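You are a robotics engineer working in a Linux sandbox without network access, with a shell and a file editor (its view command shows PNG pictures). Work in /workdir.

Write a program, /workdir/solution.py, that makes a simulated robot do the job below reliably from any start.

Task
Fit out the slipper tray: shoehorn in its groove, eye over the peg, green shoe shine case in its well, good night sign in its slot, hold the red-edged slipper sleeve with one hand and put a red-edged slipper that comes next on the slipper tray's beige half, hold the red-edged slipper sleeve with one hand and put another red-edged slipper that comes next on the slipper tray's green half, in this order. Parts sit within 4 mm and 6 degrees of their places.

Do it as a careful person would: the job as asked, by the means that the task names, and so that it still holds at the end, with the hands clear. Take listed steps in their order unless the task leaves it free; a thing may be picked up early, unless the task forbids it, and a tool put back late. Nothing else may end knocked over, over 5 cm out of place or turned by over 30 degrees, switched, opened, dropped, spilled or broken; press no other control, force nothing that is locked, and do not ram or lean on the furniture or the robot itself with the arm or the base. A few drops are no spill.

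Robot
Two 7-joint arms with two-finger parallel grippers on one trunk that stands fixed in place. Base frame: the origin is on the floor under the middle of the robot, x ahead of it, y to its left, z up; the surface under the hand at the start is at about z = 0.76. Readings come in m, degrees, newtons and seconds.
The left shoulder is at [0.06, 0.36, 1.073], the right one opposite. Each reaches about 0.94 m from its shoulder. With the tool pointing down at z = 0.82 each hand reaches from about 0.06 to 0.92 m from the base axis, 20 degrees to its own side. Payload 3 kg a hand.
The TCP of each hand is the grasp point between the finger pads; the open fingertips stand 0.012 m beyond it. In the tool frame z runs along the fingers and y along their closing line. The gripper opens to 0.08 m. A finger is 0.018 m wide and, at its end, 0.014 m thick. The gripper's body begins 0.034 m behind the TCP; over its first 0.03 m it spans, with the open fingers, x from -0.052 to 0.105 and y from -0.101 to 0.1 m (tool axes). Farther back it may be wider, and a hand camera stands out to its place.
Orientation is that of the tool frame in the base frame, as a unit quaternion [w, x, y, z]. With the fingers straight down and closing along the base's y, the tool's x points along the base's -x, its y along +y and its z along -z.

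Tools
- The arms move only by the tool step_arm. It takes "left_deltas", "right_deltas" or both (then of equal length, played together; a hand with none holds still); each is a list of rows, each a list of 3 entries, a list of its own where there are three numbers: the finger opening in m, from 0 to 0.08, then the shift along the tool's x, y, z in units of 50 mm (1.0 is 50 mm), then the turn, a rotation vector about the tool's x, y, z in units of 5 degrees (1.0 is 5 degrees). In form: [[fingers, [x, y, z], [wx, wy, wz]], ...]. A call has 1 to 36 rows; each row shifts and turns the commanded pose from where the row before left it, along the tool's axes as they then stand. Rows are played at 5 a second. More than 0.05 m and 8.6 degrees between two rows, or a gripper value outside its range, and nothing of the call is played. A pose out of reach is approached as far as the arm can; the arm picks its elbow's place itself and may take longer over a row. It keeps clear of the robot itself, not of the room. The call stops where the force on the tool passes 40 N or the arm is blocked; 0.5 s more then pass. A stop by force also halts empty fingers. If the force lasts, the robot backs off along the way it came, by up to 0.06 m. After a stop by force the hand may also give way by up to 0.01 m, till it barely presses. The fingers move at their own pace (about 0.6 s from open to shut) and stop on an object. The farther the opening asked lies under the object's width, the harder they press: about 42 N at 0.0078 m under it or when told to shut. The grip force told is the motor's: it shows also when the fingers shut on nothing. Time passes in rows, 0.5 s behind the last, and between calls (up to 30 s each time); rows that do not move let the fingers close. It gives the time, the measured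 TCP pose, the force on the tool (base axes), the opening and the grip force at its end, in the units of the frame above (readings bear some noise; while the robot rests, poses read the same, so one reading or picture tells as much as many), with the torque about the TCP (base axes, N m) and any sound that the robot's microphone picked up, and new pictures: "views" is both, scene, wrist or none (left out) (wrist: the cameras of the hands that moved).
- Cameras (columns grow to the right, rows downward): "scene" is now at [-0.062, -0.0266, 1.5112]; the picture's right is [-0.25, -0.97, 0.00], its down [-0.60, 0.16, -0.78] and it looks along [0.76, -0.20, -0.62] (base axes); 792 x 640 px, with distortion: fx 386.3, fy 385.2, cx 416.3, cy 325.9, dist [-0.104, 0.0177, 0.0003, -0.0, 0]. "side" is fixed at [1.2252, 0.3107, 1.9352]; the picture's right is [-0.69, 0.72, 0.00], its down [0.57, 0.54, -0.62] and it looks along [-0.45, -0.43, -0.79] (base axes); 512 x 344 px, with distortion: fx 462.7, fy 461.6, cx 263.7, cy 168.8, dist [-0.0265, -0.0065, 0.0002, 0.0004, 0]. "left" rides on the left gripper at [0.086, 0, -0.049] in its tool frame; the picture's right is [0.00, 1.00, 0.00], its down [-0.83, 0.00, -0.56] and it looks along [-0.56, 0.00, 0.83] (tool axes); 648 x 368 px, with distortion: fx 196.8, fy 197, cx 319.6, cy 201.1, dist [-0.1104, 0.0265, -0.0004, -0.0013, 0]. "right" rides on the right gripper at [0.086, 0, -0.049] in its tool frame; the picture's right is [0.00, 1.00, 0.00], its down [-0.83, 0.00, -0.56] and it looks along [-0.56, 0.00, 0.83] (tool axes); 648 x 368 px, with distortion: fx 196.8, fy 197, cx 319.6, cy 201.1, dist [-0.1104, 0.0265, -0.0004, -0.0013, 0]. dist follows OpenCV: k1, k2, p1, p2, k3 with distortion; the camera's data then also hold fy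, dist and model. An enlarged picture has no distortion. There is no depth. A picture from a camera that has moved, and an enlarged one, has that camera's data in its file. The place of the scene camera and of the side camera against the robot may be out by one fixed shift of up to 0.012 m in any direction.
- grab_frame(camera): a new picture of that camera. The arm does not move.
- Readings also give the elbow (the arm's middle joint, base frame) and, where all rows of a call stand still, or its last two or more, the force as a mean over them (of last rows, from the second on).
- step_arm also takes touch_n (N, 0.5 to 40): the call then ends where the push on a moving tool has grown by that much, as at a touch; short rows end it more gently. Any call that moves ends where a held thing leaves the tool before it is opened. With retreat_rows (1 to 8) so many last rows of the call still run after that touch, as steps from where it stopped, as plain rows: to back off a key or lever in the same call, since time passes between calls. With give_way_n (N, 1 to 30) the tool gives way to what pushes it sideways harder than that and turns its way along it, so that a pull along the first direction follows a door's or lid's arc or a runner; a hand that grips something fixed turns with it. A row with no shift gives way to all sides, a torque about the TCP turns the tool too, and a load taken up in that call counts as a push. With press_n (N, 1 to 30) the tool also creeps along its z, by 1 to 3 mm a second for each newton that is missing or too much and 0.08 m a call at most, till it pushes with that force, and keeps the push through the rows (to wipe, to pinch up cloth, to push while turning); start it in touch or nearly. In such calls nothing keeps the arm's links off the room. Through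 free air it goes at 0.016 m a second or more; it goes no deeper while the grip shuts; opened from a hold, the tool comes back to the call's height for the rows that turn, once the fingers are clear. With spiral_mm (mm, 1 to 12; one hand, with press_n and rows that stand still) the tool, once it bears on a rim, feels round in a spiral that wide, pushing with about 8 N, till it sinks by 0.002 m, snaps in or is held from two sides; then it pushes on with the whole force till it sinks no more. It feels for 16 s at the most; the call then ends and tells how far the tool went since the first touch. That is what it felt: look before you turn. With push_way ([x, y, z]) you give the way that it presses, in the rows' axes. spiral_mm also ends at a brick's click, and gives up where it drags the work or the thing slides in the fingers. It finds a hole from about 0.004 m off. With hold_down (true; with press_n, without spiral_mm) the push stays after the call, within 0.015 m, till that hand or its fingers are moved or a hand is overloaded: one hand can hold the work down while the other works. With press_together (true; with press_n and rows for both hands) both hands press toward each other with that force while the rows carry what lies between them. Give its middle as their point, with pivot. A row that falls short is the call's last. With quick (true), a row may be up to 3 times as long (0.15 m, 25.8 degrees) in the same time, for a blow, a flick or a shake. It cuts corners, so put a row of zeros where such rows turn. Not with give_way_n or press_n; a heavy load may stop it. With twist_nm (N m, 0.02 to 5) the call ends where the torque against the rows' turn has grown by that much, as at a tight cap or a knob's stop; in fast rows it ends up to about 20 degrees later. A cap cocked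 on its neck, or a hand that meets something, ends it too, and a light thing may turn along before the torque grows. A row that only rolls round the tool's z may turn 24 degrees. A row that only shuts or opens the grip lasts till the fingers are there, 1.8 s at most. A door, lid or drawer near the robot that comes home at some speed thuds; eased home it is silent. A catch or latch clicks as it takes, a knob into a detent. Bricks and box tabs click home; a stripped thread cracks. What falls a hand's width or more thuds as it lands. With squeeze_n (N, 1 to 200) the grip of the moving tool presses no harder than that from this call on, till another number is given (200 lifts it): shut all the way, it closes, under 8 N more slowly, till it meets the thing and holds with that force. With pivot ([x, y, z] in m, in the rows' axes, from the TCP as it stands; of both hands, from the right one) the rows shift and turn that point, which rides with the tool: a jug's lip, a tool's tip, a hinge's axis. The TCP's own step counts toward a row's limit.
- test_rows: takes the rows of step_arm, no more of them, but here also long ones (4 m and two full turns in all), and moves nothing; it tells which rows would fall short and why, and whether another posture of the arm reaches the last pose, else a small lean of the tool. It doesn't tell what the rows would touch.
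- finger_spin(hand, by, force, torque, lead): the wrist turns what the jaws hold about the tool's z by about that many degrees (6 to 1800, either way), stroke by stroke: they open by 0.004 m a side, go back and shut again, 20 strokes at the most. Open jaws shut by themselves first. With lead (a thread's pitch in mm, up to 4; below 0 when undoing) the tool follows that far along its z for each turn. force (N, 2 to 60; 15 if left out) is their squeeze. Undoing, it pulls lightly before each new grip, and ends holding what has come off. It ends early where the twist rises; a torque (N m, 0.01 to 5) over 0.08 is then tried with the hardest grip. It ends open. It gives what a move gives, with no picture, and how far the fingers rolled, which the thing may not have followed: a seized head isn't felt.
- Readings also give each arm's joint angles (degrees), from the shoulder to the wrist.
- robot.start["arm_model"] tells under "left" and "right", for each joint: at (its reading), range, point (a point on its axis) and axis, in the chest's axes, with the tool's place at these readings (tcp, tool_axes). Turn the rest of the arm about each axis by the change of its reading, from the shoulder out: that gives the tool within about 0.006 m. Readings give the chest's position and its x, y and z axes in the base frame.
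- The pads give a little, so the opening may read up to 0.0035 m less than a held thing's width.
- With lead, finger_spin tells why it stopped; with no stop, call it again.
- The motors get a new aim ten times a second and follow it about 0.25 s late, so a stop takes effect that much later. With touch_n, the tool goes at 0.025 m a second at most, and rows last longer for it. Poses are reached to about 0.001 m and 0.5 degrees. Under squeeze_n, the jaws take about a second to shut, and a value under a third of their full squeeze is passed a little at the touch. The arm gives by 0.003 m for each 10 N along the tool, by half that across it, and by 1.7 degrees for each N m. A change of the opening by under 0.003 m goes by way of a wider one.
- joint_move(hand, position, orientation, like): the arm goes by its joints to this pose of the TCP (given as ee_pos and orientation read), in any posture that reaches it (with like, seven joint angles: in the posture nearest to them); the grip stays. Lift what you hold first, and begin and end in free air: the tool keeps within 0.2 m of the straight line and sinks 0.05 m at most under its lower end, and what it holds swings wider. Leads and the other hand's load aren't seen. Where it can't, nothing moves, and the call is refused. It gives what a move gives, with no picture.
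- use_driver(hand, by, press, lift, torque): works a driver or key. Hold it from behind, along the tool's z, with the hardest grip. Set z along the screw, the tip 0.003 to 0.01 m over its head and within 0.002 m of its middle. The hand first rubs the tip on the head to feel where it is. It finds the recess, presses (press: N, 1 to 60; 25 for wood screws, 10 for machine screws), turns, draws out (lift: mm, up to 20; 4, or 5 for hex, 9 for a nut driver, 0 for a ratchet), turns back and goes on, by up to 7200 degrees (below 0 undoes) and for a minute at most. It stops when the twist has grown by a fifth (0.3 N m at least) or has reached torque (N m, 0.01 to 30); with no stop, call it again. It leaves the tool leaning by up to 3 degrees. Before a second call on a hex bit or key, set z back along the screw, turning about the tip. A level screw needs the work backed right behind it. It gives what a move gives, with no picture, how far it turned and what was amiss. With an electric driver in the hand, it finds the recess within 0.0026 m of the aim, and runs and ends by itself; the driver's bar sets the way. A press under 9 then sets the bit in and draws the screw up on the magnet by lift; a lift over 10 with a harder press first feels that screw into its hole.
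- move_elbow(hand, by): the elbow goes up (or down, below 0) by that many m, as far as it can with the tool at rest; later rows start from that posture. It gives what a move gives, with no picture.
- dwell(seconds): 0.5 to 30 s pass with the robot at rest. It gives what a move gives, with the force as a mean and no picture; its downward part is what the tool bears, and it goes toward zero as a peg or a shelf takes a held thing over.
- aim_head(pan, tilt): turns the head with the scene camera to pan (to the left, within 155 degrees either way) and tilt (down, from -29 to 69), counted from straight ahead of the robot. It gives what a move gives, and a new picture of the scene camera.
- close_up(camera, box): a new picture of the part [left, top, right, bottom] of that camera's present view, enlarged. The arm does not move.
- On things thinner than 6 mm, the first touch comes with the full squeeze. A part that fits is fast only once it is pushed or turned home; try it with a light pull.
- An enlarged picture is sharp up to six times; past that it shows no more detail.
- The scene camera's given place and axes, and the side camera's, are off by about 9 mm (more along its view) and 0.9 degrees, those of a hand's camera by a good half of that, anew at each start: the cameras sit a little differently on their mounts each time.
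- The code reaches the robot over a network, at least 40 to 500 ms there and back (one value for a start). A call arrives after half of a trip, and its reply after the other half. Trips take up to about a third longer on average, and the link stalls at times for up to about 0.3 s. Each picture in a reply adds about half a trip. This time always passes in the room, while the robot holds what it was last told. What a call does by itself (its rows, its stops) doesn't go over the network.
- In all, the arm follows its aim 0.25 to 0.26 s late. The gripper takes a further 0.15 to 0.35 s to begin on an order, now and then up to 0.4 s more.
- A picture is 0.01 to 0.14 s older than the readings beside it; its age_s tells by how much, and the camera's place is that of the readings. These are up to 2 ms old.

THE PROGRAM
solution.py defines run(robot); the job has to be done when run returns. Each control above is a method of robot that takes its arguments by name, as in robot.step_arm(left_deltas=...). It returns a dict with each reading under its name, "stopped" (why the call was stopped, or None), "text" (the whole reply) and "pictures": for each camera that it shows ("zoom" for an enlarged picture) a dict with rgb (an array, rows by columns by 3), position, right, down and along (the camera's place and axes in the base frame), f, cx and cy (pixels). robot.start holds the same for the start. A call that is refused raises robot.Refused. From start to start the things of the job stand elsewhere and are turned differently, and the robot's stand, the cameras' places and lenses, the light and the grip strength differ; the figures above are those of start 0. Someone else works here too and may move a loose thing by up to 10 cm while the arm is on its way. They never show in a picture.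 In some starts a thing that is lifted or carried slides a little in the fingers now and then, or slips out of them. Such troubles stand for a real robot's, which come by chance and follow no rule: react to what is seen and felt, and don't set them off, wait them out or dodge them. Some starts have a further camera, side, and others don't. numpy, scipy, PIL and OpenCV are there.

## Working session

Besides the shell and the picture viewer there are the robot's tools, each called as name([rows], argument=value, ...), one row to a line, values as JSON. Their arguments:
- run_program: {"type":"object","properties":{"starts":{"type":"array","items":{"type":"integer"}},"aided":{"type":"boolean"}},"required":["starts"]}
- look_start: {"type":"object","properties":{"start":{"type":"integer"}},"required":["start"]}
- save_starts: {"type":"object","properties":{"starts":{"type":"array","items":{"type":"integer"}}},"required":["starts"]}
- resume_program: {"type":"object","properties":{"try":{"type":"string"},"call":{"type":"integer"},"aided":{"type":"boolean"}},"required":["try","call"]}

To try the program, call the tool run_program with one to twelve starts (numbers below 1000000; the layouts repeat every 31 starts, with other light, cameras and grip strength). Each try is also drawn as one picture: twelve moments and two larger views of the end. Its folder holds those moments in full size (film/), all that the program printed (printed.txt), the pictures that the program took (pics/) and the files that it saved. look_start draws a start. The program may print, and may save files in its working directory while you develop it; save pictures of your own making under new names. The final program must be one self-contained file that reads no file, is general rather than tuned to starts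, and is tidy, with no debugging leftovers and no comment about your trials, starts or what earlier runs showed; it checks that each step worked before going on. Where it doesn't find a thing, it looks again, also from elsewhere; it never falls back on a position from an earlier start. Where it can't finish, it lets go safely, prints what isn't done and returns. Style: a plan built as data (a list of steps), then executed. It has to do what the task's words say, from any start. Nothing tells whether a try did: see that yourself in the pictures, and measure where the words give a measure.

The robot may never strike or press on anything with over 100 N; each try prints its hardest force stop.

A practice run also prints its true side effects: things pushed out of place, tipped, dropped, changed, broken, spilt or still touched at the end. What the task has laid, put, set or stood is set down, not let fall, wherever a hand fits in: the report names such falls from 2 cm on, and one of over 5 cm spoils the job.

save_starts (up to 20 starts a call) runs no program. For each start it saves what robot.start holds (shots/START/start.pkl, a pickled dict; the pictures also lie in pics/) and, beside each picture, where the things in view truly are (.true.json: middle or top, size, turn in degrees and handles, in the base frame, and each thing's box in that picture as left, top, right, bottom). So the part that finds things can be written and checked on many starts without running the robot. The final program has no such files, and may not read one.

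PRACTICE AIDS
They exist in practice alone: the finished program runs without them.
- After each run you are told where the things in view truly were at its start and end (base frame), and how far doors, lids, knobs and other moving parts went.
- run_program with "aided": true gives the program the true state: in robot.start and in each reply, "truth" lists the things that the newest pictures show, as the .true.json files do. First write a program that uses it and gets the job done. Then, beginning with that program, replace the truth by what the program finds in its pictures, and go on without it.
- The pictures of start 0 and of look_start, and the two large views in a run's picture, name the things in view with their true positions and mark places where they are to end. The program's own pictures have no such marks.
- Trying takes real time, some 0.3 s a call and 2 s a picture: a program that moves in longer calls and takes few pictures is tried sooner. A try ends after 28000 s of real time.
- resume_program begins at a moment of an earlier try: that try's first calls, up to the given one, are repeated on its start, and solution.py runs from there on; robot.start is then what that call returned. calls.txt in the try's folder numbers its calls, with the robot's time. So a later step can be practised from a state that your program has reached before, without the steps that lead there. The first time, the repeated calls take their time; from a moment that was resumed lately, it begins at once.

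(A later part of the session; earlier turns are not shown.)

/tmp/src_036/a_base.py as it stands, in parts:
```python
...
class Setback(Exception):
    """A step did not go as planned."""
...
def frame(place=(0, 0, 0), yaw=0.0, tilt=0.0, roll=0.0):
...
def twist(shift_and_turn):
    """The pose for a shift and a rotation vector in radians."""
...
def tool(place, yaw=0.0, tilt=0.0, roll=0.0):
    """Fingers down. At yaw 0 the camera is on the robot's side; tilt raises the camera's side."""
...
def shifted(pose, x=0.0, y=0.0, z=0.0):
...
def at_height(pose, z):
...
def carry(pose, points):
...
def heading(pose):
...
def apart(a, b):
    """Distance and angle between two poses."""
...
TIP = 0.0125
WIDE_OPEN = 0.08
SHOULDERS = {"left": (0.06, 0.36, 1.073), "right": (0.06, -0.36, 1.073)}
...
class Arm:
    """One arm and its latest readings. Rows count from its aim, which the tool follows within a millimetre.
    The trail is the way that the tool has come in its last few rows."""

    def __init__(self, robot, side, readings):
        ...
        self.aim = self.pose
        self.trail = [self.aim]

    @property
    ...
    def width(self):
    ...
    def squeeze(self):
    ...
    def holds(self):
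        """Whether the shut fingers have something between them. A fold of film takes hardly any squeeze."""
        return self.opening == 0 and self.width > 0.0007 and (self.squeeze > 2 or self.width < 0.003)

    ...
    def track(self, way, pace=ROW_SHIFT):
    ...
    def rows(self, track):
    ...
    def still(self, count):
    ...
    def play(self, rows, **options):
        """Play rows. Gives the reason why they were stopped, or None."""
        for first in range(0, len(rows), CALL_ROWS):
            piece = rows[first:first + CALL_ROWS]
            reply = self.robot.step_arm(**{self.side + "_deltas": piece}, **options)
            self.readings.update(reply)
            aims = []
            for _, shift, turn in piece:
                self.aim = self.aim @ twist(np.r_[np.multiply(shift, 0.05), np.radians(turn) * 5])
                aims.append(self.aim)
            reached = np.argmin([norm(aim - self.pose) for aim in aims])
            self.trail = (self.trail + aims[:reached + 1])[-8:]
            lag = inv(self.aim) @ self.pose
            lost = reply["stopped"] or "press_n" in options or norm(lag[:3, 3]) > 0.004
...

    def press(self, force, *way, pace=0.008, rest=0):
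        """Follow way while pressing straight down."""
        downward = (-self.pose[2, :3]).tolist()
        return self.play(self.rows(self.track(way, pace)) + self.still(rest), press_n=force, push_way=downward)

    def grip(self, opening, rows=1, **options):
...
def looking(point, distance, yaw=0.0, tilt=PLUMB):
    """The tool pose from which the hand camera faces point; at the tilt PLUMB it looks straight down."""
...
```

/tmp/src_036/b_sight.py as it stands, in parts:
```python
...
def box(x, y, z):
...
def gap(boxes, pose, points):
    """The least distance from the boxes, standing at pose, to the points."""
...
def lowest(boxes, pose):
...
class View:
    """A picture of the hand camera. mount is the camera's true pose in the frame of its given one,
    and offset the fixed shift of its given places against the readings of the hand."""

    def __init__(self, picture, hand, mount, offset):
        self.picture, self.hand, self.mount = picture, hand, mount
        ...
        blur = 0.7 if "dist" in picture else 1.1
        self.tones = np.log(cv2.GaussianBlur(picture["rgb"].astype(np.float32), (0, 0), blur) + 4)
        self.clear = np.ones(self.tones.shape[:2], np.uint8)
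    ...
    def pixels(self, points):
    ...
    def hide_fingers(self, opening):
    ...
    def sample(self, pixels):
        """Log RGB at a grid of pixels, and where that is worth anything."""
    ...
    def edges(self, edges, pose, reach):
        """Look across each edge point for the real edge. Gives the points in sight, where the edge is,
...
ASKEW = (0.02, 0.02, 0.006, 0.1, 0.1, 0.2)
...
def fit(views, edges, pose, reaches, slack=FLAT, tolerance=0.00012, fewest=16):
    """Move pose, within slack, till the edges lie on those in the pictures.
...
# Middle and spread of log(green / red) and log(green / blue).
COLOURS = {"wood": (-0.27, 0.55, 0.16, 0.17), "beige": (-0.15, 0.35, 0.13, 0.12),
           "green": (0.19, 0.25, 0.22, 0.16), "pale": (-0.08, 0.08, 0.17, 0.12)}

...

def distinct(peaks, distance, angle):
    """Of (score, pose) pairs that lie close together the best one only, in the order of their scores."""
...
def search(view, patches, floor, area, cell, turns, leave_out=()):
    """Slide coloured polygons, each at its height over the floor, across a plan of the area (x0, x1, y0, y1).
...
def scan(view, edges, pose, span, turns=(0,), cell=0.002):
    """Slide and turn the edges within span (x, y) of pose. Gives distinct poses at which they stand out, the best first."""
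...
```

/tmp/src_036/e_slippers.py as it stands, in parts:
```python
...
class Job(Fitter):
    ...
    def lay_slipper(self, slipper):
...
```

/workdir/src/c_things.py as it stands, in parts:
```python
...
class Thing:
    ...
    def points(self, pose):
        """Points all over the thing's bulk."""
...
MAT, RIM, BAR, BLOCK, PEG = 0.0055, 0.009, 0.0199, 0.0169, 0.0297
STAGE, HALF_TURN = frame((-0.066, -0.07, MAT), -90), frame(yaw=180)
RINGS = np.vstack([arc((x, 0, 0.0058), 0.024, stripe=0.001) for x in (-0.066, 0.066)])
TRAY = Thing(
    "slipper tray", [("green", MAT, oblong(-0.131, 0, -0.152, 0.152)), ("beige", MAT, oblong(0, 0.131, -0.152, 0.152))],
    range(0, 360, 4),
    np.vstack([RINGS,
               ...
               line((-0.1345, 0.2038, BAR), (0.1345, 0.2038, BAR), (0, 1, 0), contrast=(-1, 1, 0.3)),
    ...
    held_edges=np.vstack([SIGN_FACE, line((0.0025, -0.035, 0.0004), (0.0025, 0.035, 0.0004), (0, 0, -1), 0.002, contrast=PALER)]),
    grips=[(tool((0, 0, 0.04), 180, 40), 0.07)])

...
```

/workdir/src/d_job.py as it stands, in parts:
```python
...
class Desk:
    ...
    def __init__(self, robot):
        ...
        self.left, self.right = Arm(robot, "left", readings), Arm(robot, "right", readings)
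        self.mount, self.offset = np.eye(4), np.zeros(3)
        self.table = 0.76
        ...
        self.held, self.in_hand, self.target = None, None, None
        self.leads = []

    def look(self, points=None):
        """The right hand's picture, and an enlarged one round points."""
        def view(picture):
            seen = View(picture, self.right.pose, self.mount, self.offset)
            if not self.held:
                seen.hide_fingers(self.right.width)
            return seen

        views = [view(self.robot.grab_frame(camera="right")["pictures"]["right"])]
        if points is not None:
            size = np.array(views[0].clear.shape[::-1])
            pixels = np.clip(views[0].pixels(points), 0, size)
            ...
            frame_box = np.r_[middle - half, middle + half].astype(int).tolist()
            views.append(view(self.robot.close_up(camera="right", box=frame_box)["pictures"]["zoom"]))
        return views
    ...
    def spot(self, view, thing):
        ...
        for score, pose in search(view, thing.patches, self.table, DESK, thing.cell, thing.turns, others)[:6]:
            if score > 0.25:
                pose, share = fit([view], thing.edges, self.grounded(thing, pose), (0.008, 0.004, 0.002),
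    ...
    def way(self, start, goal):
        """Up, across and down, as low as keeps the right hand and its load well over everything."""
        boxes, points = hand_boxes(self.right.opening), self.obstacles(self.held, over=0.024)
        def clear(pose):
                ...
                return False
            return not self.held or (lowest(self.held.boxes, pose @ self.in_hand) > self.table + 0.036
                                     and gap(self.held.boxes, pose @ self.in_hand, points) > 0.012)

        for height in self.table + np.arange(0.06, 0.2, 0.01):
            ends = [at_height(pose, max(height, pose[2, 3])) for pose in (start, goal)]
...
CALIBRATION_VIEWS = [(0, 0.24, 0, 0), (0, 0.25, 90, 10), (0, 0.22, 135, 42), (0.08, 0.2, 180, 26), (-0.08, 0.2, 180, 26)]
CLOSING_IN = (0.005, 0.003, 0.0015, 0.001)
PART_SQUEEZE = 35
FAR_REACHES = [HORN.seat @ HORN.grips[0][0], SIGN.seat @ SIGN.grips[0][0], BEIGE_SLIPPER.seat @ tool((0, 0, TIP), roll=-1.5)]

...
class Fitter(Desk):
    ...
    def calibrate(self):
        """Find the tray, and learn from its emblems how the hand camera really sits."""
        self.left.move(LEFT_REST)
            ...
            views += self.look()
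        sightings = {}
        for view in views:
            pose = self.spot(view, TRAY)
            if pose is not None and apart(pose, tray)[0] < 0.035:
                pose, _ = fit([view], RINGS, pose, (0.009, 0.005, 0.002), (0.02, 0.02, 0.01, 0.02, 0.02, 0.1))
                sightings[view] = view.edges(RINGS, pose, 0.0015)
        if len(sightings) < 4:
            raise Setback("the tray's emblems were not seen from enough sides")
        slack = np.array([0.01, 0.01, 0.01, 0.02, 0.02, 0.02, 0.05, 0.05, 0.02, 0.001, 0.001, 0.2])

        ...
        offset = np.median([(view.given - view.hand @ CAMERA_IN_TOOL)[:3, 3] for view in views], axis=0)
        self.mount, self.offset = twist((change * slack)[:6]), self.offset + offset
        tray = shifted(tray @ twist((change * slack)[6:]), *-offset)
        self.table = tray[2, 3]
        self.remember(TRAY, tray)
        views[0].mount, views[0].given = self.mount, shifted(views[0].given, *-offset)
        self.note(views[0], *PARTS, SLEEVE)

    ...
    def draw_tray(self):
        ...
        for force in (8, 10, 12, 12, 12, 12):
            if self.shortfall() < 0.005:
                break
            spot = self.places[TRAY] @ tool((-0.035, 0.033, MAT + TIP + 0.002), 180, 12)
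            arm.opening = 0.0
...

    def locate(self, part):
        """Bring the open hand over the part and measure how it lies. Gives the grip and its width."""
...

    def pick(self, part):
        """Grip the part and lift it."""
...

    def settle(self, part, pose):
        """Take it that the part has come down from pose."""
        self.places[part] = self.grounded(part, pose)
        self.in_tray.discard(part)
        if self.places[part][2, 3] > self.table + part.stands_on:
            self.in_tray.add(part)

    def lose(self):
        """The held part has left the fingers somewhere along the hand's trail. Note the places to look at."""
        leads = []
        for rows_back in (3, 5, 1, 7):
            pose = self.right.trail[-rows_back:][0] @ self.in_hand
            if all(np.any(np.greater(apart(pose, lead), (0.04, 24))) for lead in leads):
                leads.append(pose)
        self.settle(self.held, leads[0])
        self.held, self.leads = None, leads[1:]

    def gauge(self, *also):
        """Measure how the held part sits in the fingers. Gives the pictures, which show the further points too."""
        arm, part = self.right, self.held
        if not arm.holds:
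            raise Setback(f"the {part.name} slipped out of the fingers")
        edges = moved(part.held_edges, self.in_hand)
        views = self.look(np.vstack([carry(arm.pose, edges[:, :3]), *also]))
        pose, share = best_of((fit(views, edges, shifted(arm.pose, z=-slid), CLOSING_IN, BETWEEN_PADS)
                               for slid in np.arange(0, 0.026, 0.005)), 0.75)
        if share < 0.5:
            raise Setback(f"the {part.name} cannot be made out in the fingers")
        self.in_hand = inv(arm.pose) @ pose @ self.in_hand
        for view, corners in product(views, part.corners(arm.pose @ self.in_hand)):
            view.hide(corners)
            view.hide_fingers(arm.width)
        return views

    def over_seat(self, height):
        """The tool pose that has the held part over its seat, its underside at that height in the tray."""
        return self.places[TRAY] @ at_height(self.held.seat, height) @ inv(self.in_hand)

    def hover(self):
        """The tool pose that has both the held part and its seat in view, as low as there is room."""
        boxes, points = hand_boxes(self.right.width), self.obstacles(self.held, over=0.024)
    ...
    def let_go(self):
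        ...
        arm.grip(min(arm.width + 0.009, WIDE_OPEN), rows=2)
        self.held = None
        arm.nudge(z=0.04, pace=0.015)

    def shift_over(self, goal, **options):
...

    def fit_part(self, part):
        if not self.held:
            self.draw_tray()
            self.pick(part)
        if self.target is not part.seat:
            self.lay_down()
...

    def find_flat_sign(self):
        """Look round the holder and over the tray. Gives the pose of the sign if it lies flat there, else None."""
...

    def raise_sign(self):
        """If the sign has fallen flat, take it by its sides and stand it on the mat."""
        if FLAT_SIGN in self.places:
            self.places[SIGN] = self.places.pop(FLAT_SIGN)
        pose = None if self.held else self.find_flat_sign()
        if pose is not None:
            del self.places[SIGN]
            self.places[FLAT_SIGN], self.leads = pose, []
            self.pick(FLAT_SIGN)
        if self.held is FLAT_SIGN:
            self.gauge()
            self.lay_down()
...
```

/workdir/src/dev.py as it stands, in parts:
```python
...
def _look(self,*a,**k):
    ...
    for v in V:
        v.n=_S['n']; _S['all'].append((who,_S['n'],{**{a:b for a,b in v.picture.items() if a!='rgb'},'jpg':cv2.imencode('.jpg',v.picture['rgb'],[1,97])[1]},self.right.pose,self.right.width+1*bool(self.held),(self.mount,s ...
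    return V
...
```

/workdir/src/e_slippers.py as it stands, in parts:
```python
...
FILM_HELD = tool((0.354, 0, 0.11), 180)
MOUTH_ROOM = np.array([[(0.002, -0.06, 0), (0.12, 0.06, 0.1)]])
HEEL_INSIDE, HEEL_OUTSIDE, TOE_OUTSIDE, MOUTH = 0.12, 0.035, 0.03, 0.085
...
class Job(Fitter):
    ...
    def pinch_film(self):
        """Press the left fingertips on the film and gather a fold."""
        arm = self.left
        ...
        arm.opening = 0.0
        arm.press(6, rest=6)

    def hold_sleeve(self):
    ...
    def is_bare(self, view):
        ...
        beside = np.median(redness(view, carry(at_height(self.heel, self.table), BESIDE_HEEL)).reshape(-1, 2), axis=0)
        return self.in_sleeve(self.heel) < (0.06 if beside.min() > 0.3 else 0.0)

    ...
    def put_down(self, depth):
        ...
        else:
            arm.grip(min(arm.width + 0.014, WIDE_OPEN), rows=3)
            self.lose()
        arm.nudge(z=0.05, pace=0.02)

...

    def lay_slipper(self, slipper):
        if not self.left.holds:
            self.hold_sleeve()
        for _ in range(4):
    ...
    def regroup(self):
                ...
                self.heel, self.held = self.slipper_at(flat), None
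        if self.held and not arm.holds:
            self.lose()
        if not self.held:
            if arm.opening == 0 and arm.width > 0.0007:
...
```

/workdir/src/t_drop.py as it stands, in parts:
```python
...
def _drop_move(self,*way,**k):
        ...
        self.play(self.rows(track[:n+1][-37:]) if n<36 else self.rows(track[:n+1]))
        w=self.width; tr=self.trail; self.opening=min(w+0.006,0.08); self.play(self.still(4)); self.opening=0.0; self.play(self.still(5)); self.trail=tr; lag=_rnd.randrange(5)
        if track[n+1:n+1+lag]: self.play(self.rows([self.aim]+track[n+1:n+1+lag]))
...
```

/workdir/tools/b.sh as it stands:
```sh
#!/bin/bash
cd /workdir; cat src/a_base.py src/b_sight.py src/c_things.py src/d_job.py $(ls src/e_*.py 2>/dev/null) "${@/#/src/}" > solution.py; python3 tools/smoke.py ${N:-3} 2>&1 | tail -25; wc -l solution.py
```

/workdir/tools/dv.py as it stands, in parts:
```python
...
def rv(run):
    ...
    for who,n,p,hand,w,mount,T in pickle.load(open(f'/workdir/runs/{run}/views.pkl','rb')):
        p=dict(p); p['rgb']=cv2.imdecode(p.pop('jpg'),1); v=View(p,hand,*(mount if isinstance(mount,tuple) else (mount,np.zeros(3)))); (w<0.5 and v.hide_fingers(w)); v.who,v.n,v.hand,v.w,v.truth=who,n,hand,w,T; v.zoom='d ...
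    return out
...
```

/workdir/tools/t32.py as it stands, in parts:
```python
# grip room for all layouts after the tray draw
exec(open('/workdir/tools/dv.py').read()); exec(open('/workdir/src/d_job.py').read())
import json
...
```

```bash
cd /workdir && cp -r src /tmp/src_037 && python3 - <<'E'
def sub(p,*pairs):
    s=open(p).read()
    for a,b in pairs:
        assert s.count(a)==1,(p,s.count(a),a[:70]); s=s.replace(a,b)
    open(p,'w').write(s)
def between(p,a,b,new):
    s=open(p).read(); i=s.index(a); j=s.index(b,i) if b else len(s); open(p,'w').write(s[:i]+new+s[j:])

sub('src/a_base.py',
('''within a millimetre.
    The trail is the way that the tool has come in its last few rows."""''','''within a millimetre."""'''),
('''        self.trail = [self.aim]
''',''),
('''        """Whether the shut fingers have something between them. A fold of film takes hardly any squeeze."""
        return self.opening == 0 and self.width > 0.0007 and (self.squeeze > 2 or self.width < 0.003)''',
'''        """Whether the shut fingers have something between them. They halt short of shut when it leaves them."""
        return self.opening == 0 and self.width > 0.0007 and not self.readings.get(self.side + "_emptied")'''),
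('''            aims = []
            for _, shift, turn in piece:
                self.aim = self.aim @ twist(np.r_[np.multiply(shift, 0.05), np.radians(turn) * 5])
                aims.append(self.aim)
            reached = np.argmin([norm(aim - self.pose) for aim in aims])
            self.trail = (self.trail + aims[:reached + 1])[-8:]
''','''            for side in SHOULDERS:
                if f"({side} hand): the held thing left" in (reply["stopped"] or ""):
                    self.readings[side + "_emptied"] = True
            for _, shift, turn in piece:
                self.aim = self.aim @ twist(np.r_[np.multiply(shift, 0.05), np.radians(turn) * 5])
'''),
('''        """Play rows. Gives the reason why they were stopped, or None."""
''','''        """Play rows. Gives the reason why they were stopped, or None."""
        if self.opening:
            self.readings[self.side + "_emptied"] = False
'''),
('''    def press(self, force, *way, pace=0.008, rest=0):''','''    def press(self, force, *way, pace=0.008, rest=0, **options):'''),
('''        return self.play(self.rows(self.track(way, pace)) + self.still(rest), press_n=force, push_way=downward)''',
 '''        self.play(self.rows(self.track(way, pace)) + self.still(rest), press_n=force, push_way=downward, **options)'''))

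sub('src/b_sight.py',
('''    and offset the fixed shift of its given places against the readings of the hand."""

    def __init__(self, picture, hand, mount, offset):''','''    offset the fixed shift of its given places against the readings of the hand, and cast its tint in log RGB."""

    def __init__(self, picture, hand, mount, offset, cast):'''),
('''(0, 0), blur) + 4)''','''(0, 0), blur) + 4) - np.float32(cast)'''),
('''COLOURS = {"wood": (-0.27, 0.55, 0.16, 0.17), "beige": (-0.15, 0.35, 0.13, 0.12),
           "green": (0.19, 0.25, 0.22, 0.16), "pale": (-0.08, 0.08, 0.17, 0.12)}''',
'''COLOURS = {"wood": (-0.24, 0.53, 0.16, 0.17), "beige": (-0.11, 0.32, 0.13, 0.12),
           "green": (0.23, 0.24, 0.22, 0.16), "pale": (-0.05, 0.06, 0.17, 0.12)}'''),
('''def distinct(''','''def colour_cast(view, patches, pose):
    """The tint, in log RGB, that the coloured oblongs of a thing at pose have in the picture."""
    tints = []
    for colour, level, corners in patches:
        tones, clear = view.sample(view.pixels(carry(pose, box(*np.linspace(corners[0], corners[2], 20).T, (level,))))[None])
        red, blue = COLOURS[colour][:2]
        tints.append(tones[clear] - tones[clear][:, 1:2] + (red, 0, blue))
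    return np.median(np.vstack(tints), axis=0)


def distinct('''))

sub('src/c_things.py',
('''    grips=[(tool((0, 0, 0.04), 180, 40), 0.07)])''','''    grips=[(tool((0, 0, 0.04), 180, 40), 0.07)], stages=[shifted(STAGE, y=-0.045)])'''))

p='src/d_job.py'
between(p,'    def look(self','            size = np.array','''    def view(self, picture, hand):
        view = View(picture, hand, self.mount, self.offset, self.cast)
        if not self.held:
            view.hide_fingers(self.right.width)
        return view

    def look(self, points=None):
        """The right hand's picture, and an enlarged one round points."""
        views = [self.view(self.robot.grab_frame(camera="right")["pictures"]["right"], self.right.pose)]
        if points is not None:
''')
between(p,'        sightings = {}\n','        slack = np.array([0.01, 0.01, 0.01','''        sightings = {}
        for view in views:
            pose = scan(view, RINGS, tray, (0.03, 0.03))[0]
            pose, _ = fit([view], RINGS, pose, (0.009, 0.005, 0.002), (0.02, 0.02, 0.01, 0.02, 0.02, 0.1))
            sightings[view] = view.edges(RINGS, pose, 0.0015)
''')
between(p,'    def locate(self','    def pick(self','''    def settle(self, part, pose):
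        """Take it that the part lies at pose, in the tray if that is under it."""
        self.in_tray.discard(part)
        if self.grounded(part, pose)[2, 3] > self.table + part.stands_on:
            self.in_tray.add(part)
        self.places[part] = pose

    def rummage(self, part):
        """Look closely at the things on which the part may have come down. True if it lies there."""
        self.right.opening = 0.0
        spots = [self.places[base] @ frame(spot) for base in part.bases for spot in CLOSE_LOOKS[base]]
        for spot in sorted(spots, key=lambda spot: apart(spot, self.right.pose)[0]):
            self.travel(self.in_reach(looking(spot[:3, 3], 0.17, 90, 25)), rest=1)
            views = self.look()
            area = np.repeat(spot[:2, 3], 2) + (-0.17, 0.17, -0.17, 0.17)
            guesses = [pose for _, pose in search(views[0], part.patches, self.table, area, part.cell, part.turns)[:8]]
            if part is CASE:  # Only its emblem gives it away on the green mat.
                guesses += [pose @ frame(yaw=turn) for pose in scan(views[0], CASE_EMBLEM, spot, (0.09, 0.1), cell=0.0015)
                            for turn in range(0, 180, 15)]
            fits = [fit(views, part.near_edges, self.grounded(part, guess), (0.008, 0.004, 0.002), ASKEW, 0.0003, fewest=55)
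                    for guess in guesses]
            for _, pose in distinct([(share, pose) for pose, share in fits if share > 0.7], 0.006, 6)[:3]:
                enlarged = self.look(carry(pose, part.near_edges[:, :3]))[1:]
                pose, share = fit(enlarged, part.near_edges, pose, CLOSING_IN, ASKEW, fewest=55)
                if share > 0.7:
                    self.settle(part, at_height(pose, max(pose[2, 3], self.grounded(part, pose)[2, 3])))
                    return True
        return False

    def locate(self, part):
        """Bring the open hand over the part and measure how it lies. Gives the grip and its width."""
        lost = part not in self.places
        for _ in range(5):
            if lost and not self.rummage(part):
                self.survey(part)
            choice, lost = self.choose_grip(part), False
            if not choice:
                self.note(self.survey(part), *set(PARTS) & set(self.places) - self.in_tray - {part})
                continue
            pose, grip, width, self.target = choice
            self.right.opening = min(width + 0.014, WIDE_OPEN)
            self.travel(shifted(pose @ grip, z=0.05))
            views = self.look(carry(pose, part.near_edges[:, :3]))
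            seen = self.examine(views, part, pose)
            if seen is None:
                lost = bool(self.note(views[0], part))
                continue
            self.remember(part, seen)
            if apart(seen @ grip, pose @ grip)[0] < 0.006 and abs(heading(inv(seen) @ pose)) < 5:
                return grip, width
        raise Setback(f"there is no way to grip the {part.name}")

''')
s=open(p).read(); i=s.index('    def settle(self',s.index('    def pick(self')); j=s.index('    def gauge('); open(p,'w').write(s[:i]+s[j:])
between(p,'    def find_flat_sign(self',None,'''    def raise_sign(self):
        """If the sign has fallen flat, take it by its sides and stand it on the mat."""
        self.places.pop(FLAT_SIGN, None)
        if not self.held and self.rummage(FLAT_SIGN):
            self.places.pop(SIGN, None)
            self.pick(FLAT_SIGN)
        if self.held is FLAT_SIGN:
            self.gauge()
            self.lay_down()
            self.settle(SIGN, self.grounded(SIGN, self.places.pop(FLAT_SIGN) @ inv(STOOD_UP)))
''')
sub(p,
('''        self.mount, self.offset = np.eye(4), np.zeros(3)''','''        self.mount, self.offset, self.cast = np.eye(4), np.zeros(3), np.zeros(3)'''),
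('''        self.leads = []

    def view''','''
    def view'''),
('''views.append(view(self.robot.close_up(camera="right", box=frame_box)["pictures"]["zoom"]))''','''views.append(self.view(self.robot.close_up(camera="right", box=frame_box)["pictures"]["zoom"], self.right.pose))'''),
('''            if score > 0.25:''','''            if score > 0.2:'''),
('''        """Up, across and down, as low as keeps the right hand and its load well over everything."""''',
 '''        """Up, across and down, as low as keeps the right hand well over everything, and its load even if that slides."""'''),
('''            return not self.held or (lowest(self.held.boxes, pose @ self.in_hand) > self.table + 0.036
                                     and gap(self.held.boxes, pose @ self.in_hand, points) > 0.012)''',
'''            if not self.held:
                return True
            load = shifted(pose @ self.in_hand, z=-0.012)
            return lowest(self.held.boxes, load) > self.table + 0.028 and gap(self.held.boxes, load, points) > 0.012'''),
('''for height in self.table + np.arange(0.06, 0.2, 0.01):''','''for height in self.table + np.arange(0.06, 0.2, 0.005):'''),
('''CLOSING_IN = (''','''CLOSE_LOOKS = {TRAY: box((-0.066, 0.066), (-0.075, 0.1), (MAT,)), HOLDER: [(0, 0, 0)]}
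CLOSING_IN = ('''),
('''        """Find the tray, and learn from its emblems how the hand camera really sits."""''','''        """Find the tray, and learn from its emblems and its mat how the hand camera really sits and how it tints."""'''),
('''        self.mount, self.offset = twist((change * slack)[:6]), self.offset + offset
        tray = shifted(tray @ twist((change * slack)[6:]), *-offset)
        self.table = tray[2, 3]
        self.remember(TRAY, tray)
        views[0].mount, views[0].given = self.mount, shifted(views[0].given, *-offset)
        self.note(views[0], *PARTS, SLEEVE)''','''        tray = tray @ twist((change * slack)[6:])
        self.mount, self.offset, self.cast = views[0].mount, offset, colour_cast(views[0], TRAY.patches, tray)
        self.table = tray[2, 3] - offset[2]
        self.remember(TRAY, shifted(tray, *-offset))
        self.note(self.view(views[0].picture, views[0].hand), *PARTS, SLEEVE)'''),
('''tool((-0.035, 0.033, MAT + TIP + 0.002), 180, 12)''','''tool((-0.028, 0.033, MAT + TIP + 0.002), 180, 12)'''),
('''    def fit_part(self, part):
        if not self.held:''','''    def fit_part(self, part):
        if self.held and self.shortfall() >= REACH_SLACK:
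            self.target = part.stages[0]
            self.lay_down()
        if not self.held:'''),
('''            if self.shortfall() < 0.005:''','''            if self.shortfall() < REACH_SLACK:'''),
('''PART_SQUEEZE = 35
''','''PART_SQUEEZE, REACH_SLACK = 35, 0.005
'''))

sub('src/e_slippers.py',
('''        """Press the left fingertips on the film and gather a fold."""''','''        """Press the left fingertips on the film and gather a fold. The squeeze only builds up on film if it is asked for."""'''),
('''        arm.press(6, rest=6)
''','''        arm.press(6, rest=6, squeeze_n=FILM_SQUEEZE)
        if arm.squeeze < FILM_SQUEEZE / 2:
            arm.grip(0.03, rows=3)
'''),
('''MOUTH_ROOM = ''','''FILM_SQUEEZE = 16
MOUTH_ROOM = '''),
('''< (0.06 if beside.min() > 0.3 else 0.0)''','''< (0.06 if beside.min() > 0.28 else 0.0)'''),
('''            arm.grip(min(arm.width + 0.014, WIDE_OPEN), rows=3)
            self.lose()
''','''            self.held = None
            arm.grip(min(arm.width + 0.014, WIDE_OPEN), rows=3)
'''),
('''        if self.held and not arm.holds:
            self.lose()
''','''        if not arm.holds:
            self.held = None
'''),
('''    def lay_slipper(self, slipper):
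        if not self.left.holds:''','''    def lay_slipper(self, slipper):
        self.draw_tray()
        if not self.left.holds:'''))
sub('src/dev.py',('(self.mount,self.offset)','(self.mount,self.offset,self.cast)'))
sub('tools/dv.py',("v=View(p,hand,*(mount if isinstance(mount,tuple) else (mount,np.zeros(3))))","v=View(p,hand,*((*mount,np.zeros(3))[:3] if isinstance(mount,tuple) else (mount,np.zeros(3),np.zeros(3))))"))
sub('src/t_drop.py',("tr=self.trail; ",""),("self.trail=tr; ",""))
E
grep -n "leads\|trail\b\|\.lose(" src/[a-e]_*.py; N=5 tools/b.sh dev.py t_all.py
```

```text
0 2 ['0s The slipper tray is fitted out.', 'clock 0.0']
1 2 ['0s The slipper tray is fitted out.']
2 3 ['0s The slipper tray is fitted out.']
3 5 ['0s The slipper tray is fitted out.']
4 7 ['0s The slipper tray is fitted out.']
1638 solution.py
```

```bash
cd /workdir && ls && wc -l src/*.py && cat tools/b.sh && cat tools/s.sh && ls tries 2>/dev/null | tail -5
```

```text
data
exp1.py
lib0.py
log.txt
pics
runs
shots
solution.py
src
start0
tools
view
  211 src/a_base.py
  300 src/b_sight.py
  169 src/c_things.py
  488 src/d_job.py
   83 src/dev.py
    9 src/dev_head.py
  363 src/e_slippers.py
   39 src/exp_data.py
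   24 src/t_all.py
   30 src/t_drop.py
   12 src/t_lat.py
   25 src/t_pinch.py
   15 src/t_pinch2.py
   15 src/t_rigid.py
   41 src/t_slip.py
   25 src/t_var.py
 1849 total
#!/bin/bash
cd /workdir; cat src/a_base.py src/b_sight.py src/c_things.py src/d_job.py $(ls src/e_*.py 2>/dev/null) "${@/#/src/}" > solution.py; python3 tools/smoke.py ${N:-3} 2>&1 | tail -25; wc -l solution.py
#!/bin/bash
# s.sh run from-pattern n [grep -v pattern]
awk -v p="$2" '$0~p{f=1} f' /workdir/runs/$1/log.txt | sed -e 's/ q \[[^]]*\]//' -e 's/  */ /g' -e 's/\[ /[/g' -e 's,STOP stopped in,STOP,' -e 's,the force on the tool changed by as mu[a-z]*,touch,' -e 's,(right hand): ,,' -e 's/<g[<a-z_]*//' -e 's/<lay_slipper[<a-z_]*//' -e 's/^ *//' -e 's/ mid \[[^]]*\]//' -e 's/PRINT hold the sleeve and put a slipper on the/PRINT/' | grep -vE "${4:-^$}" | cut -c1-${W:-150} | head -${3:-60}
```

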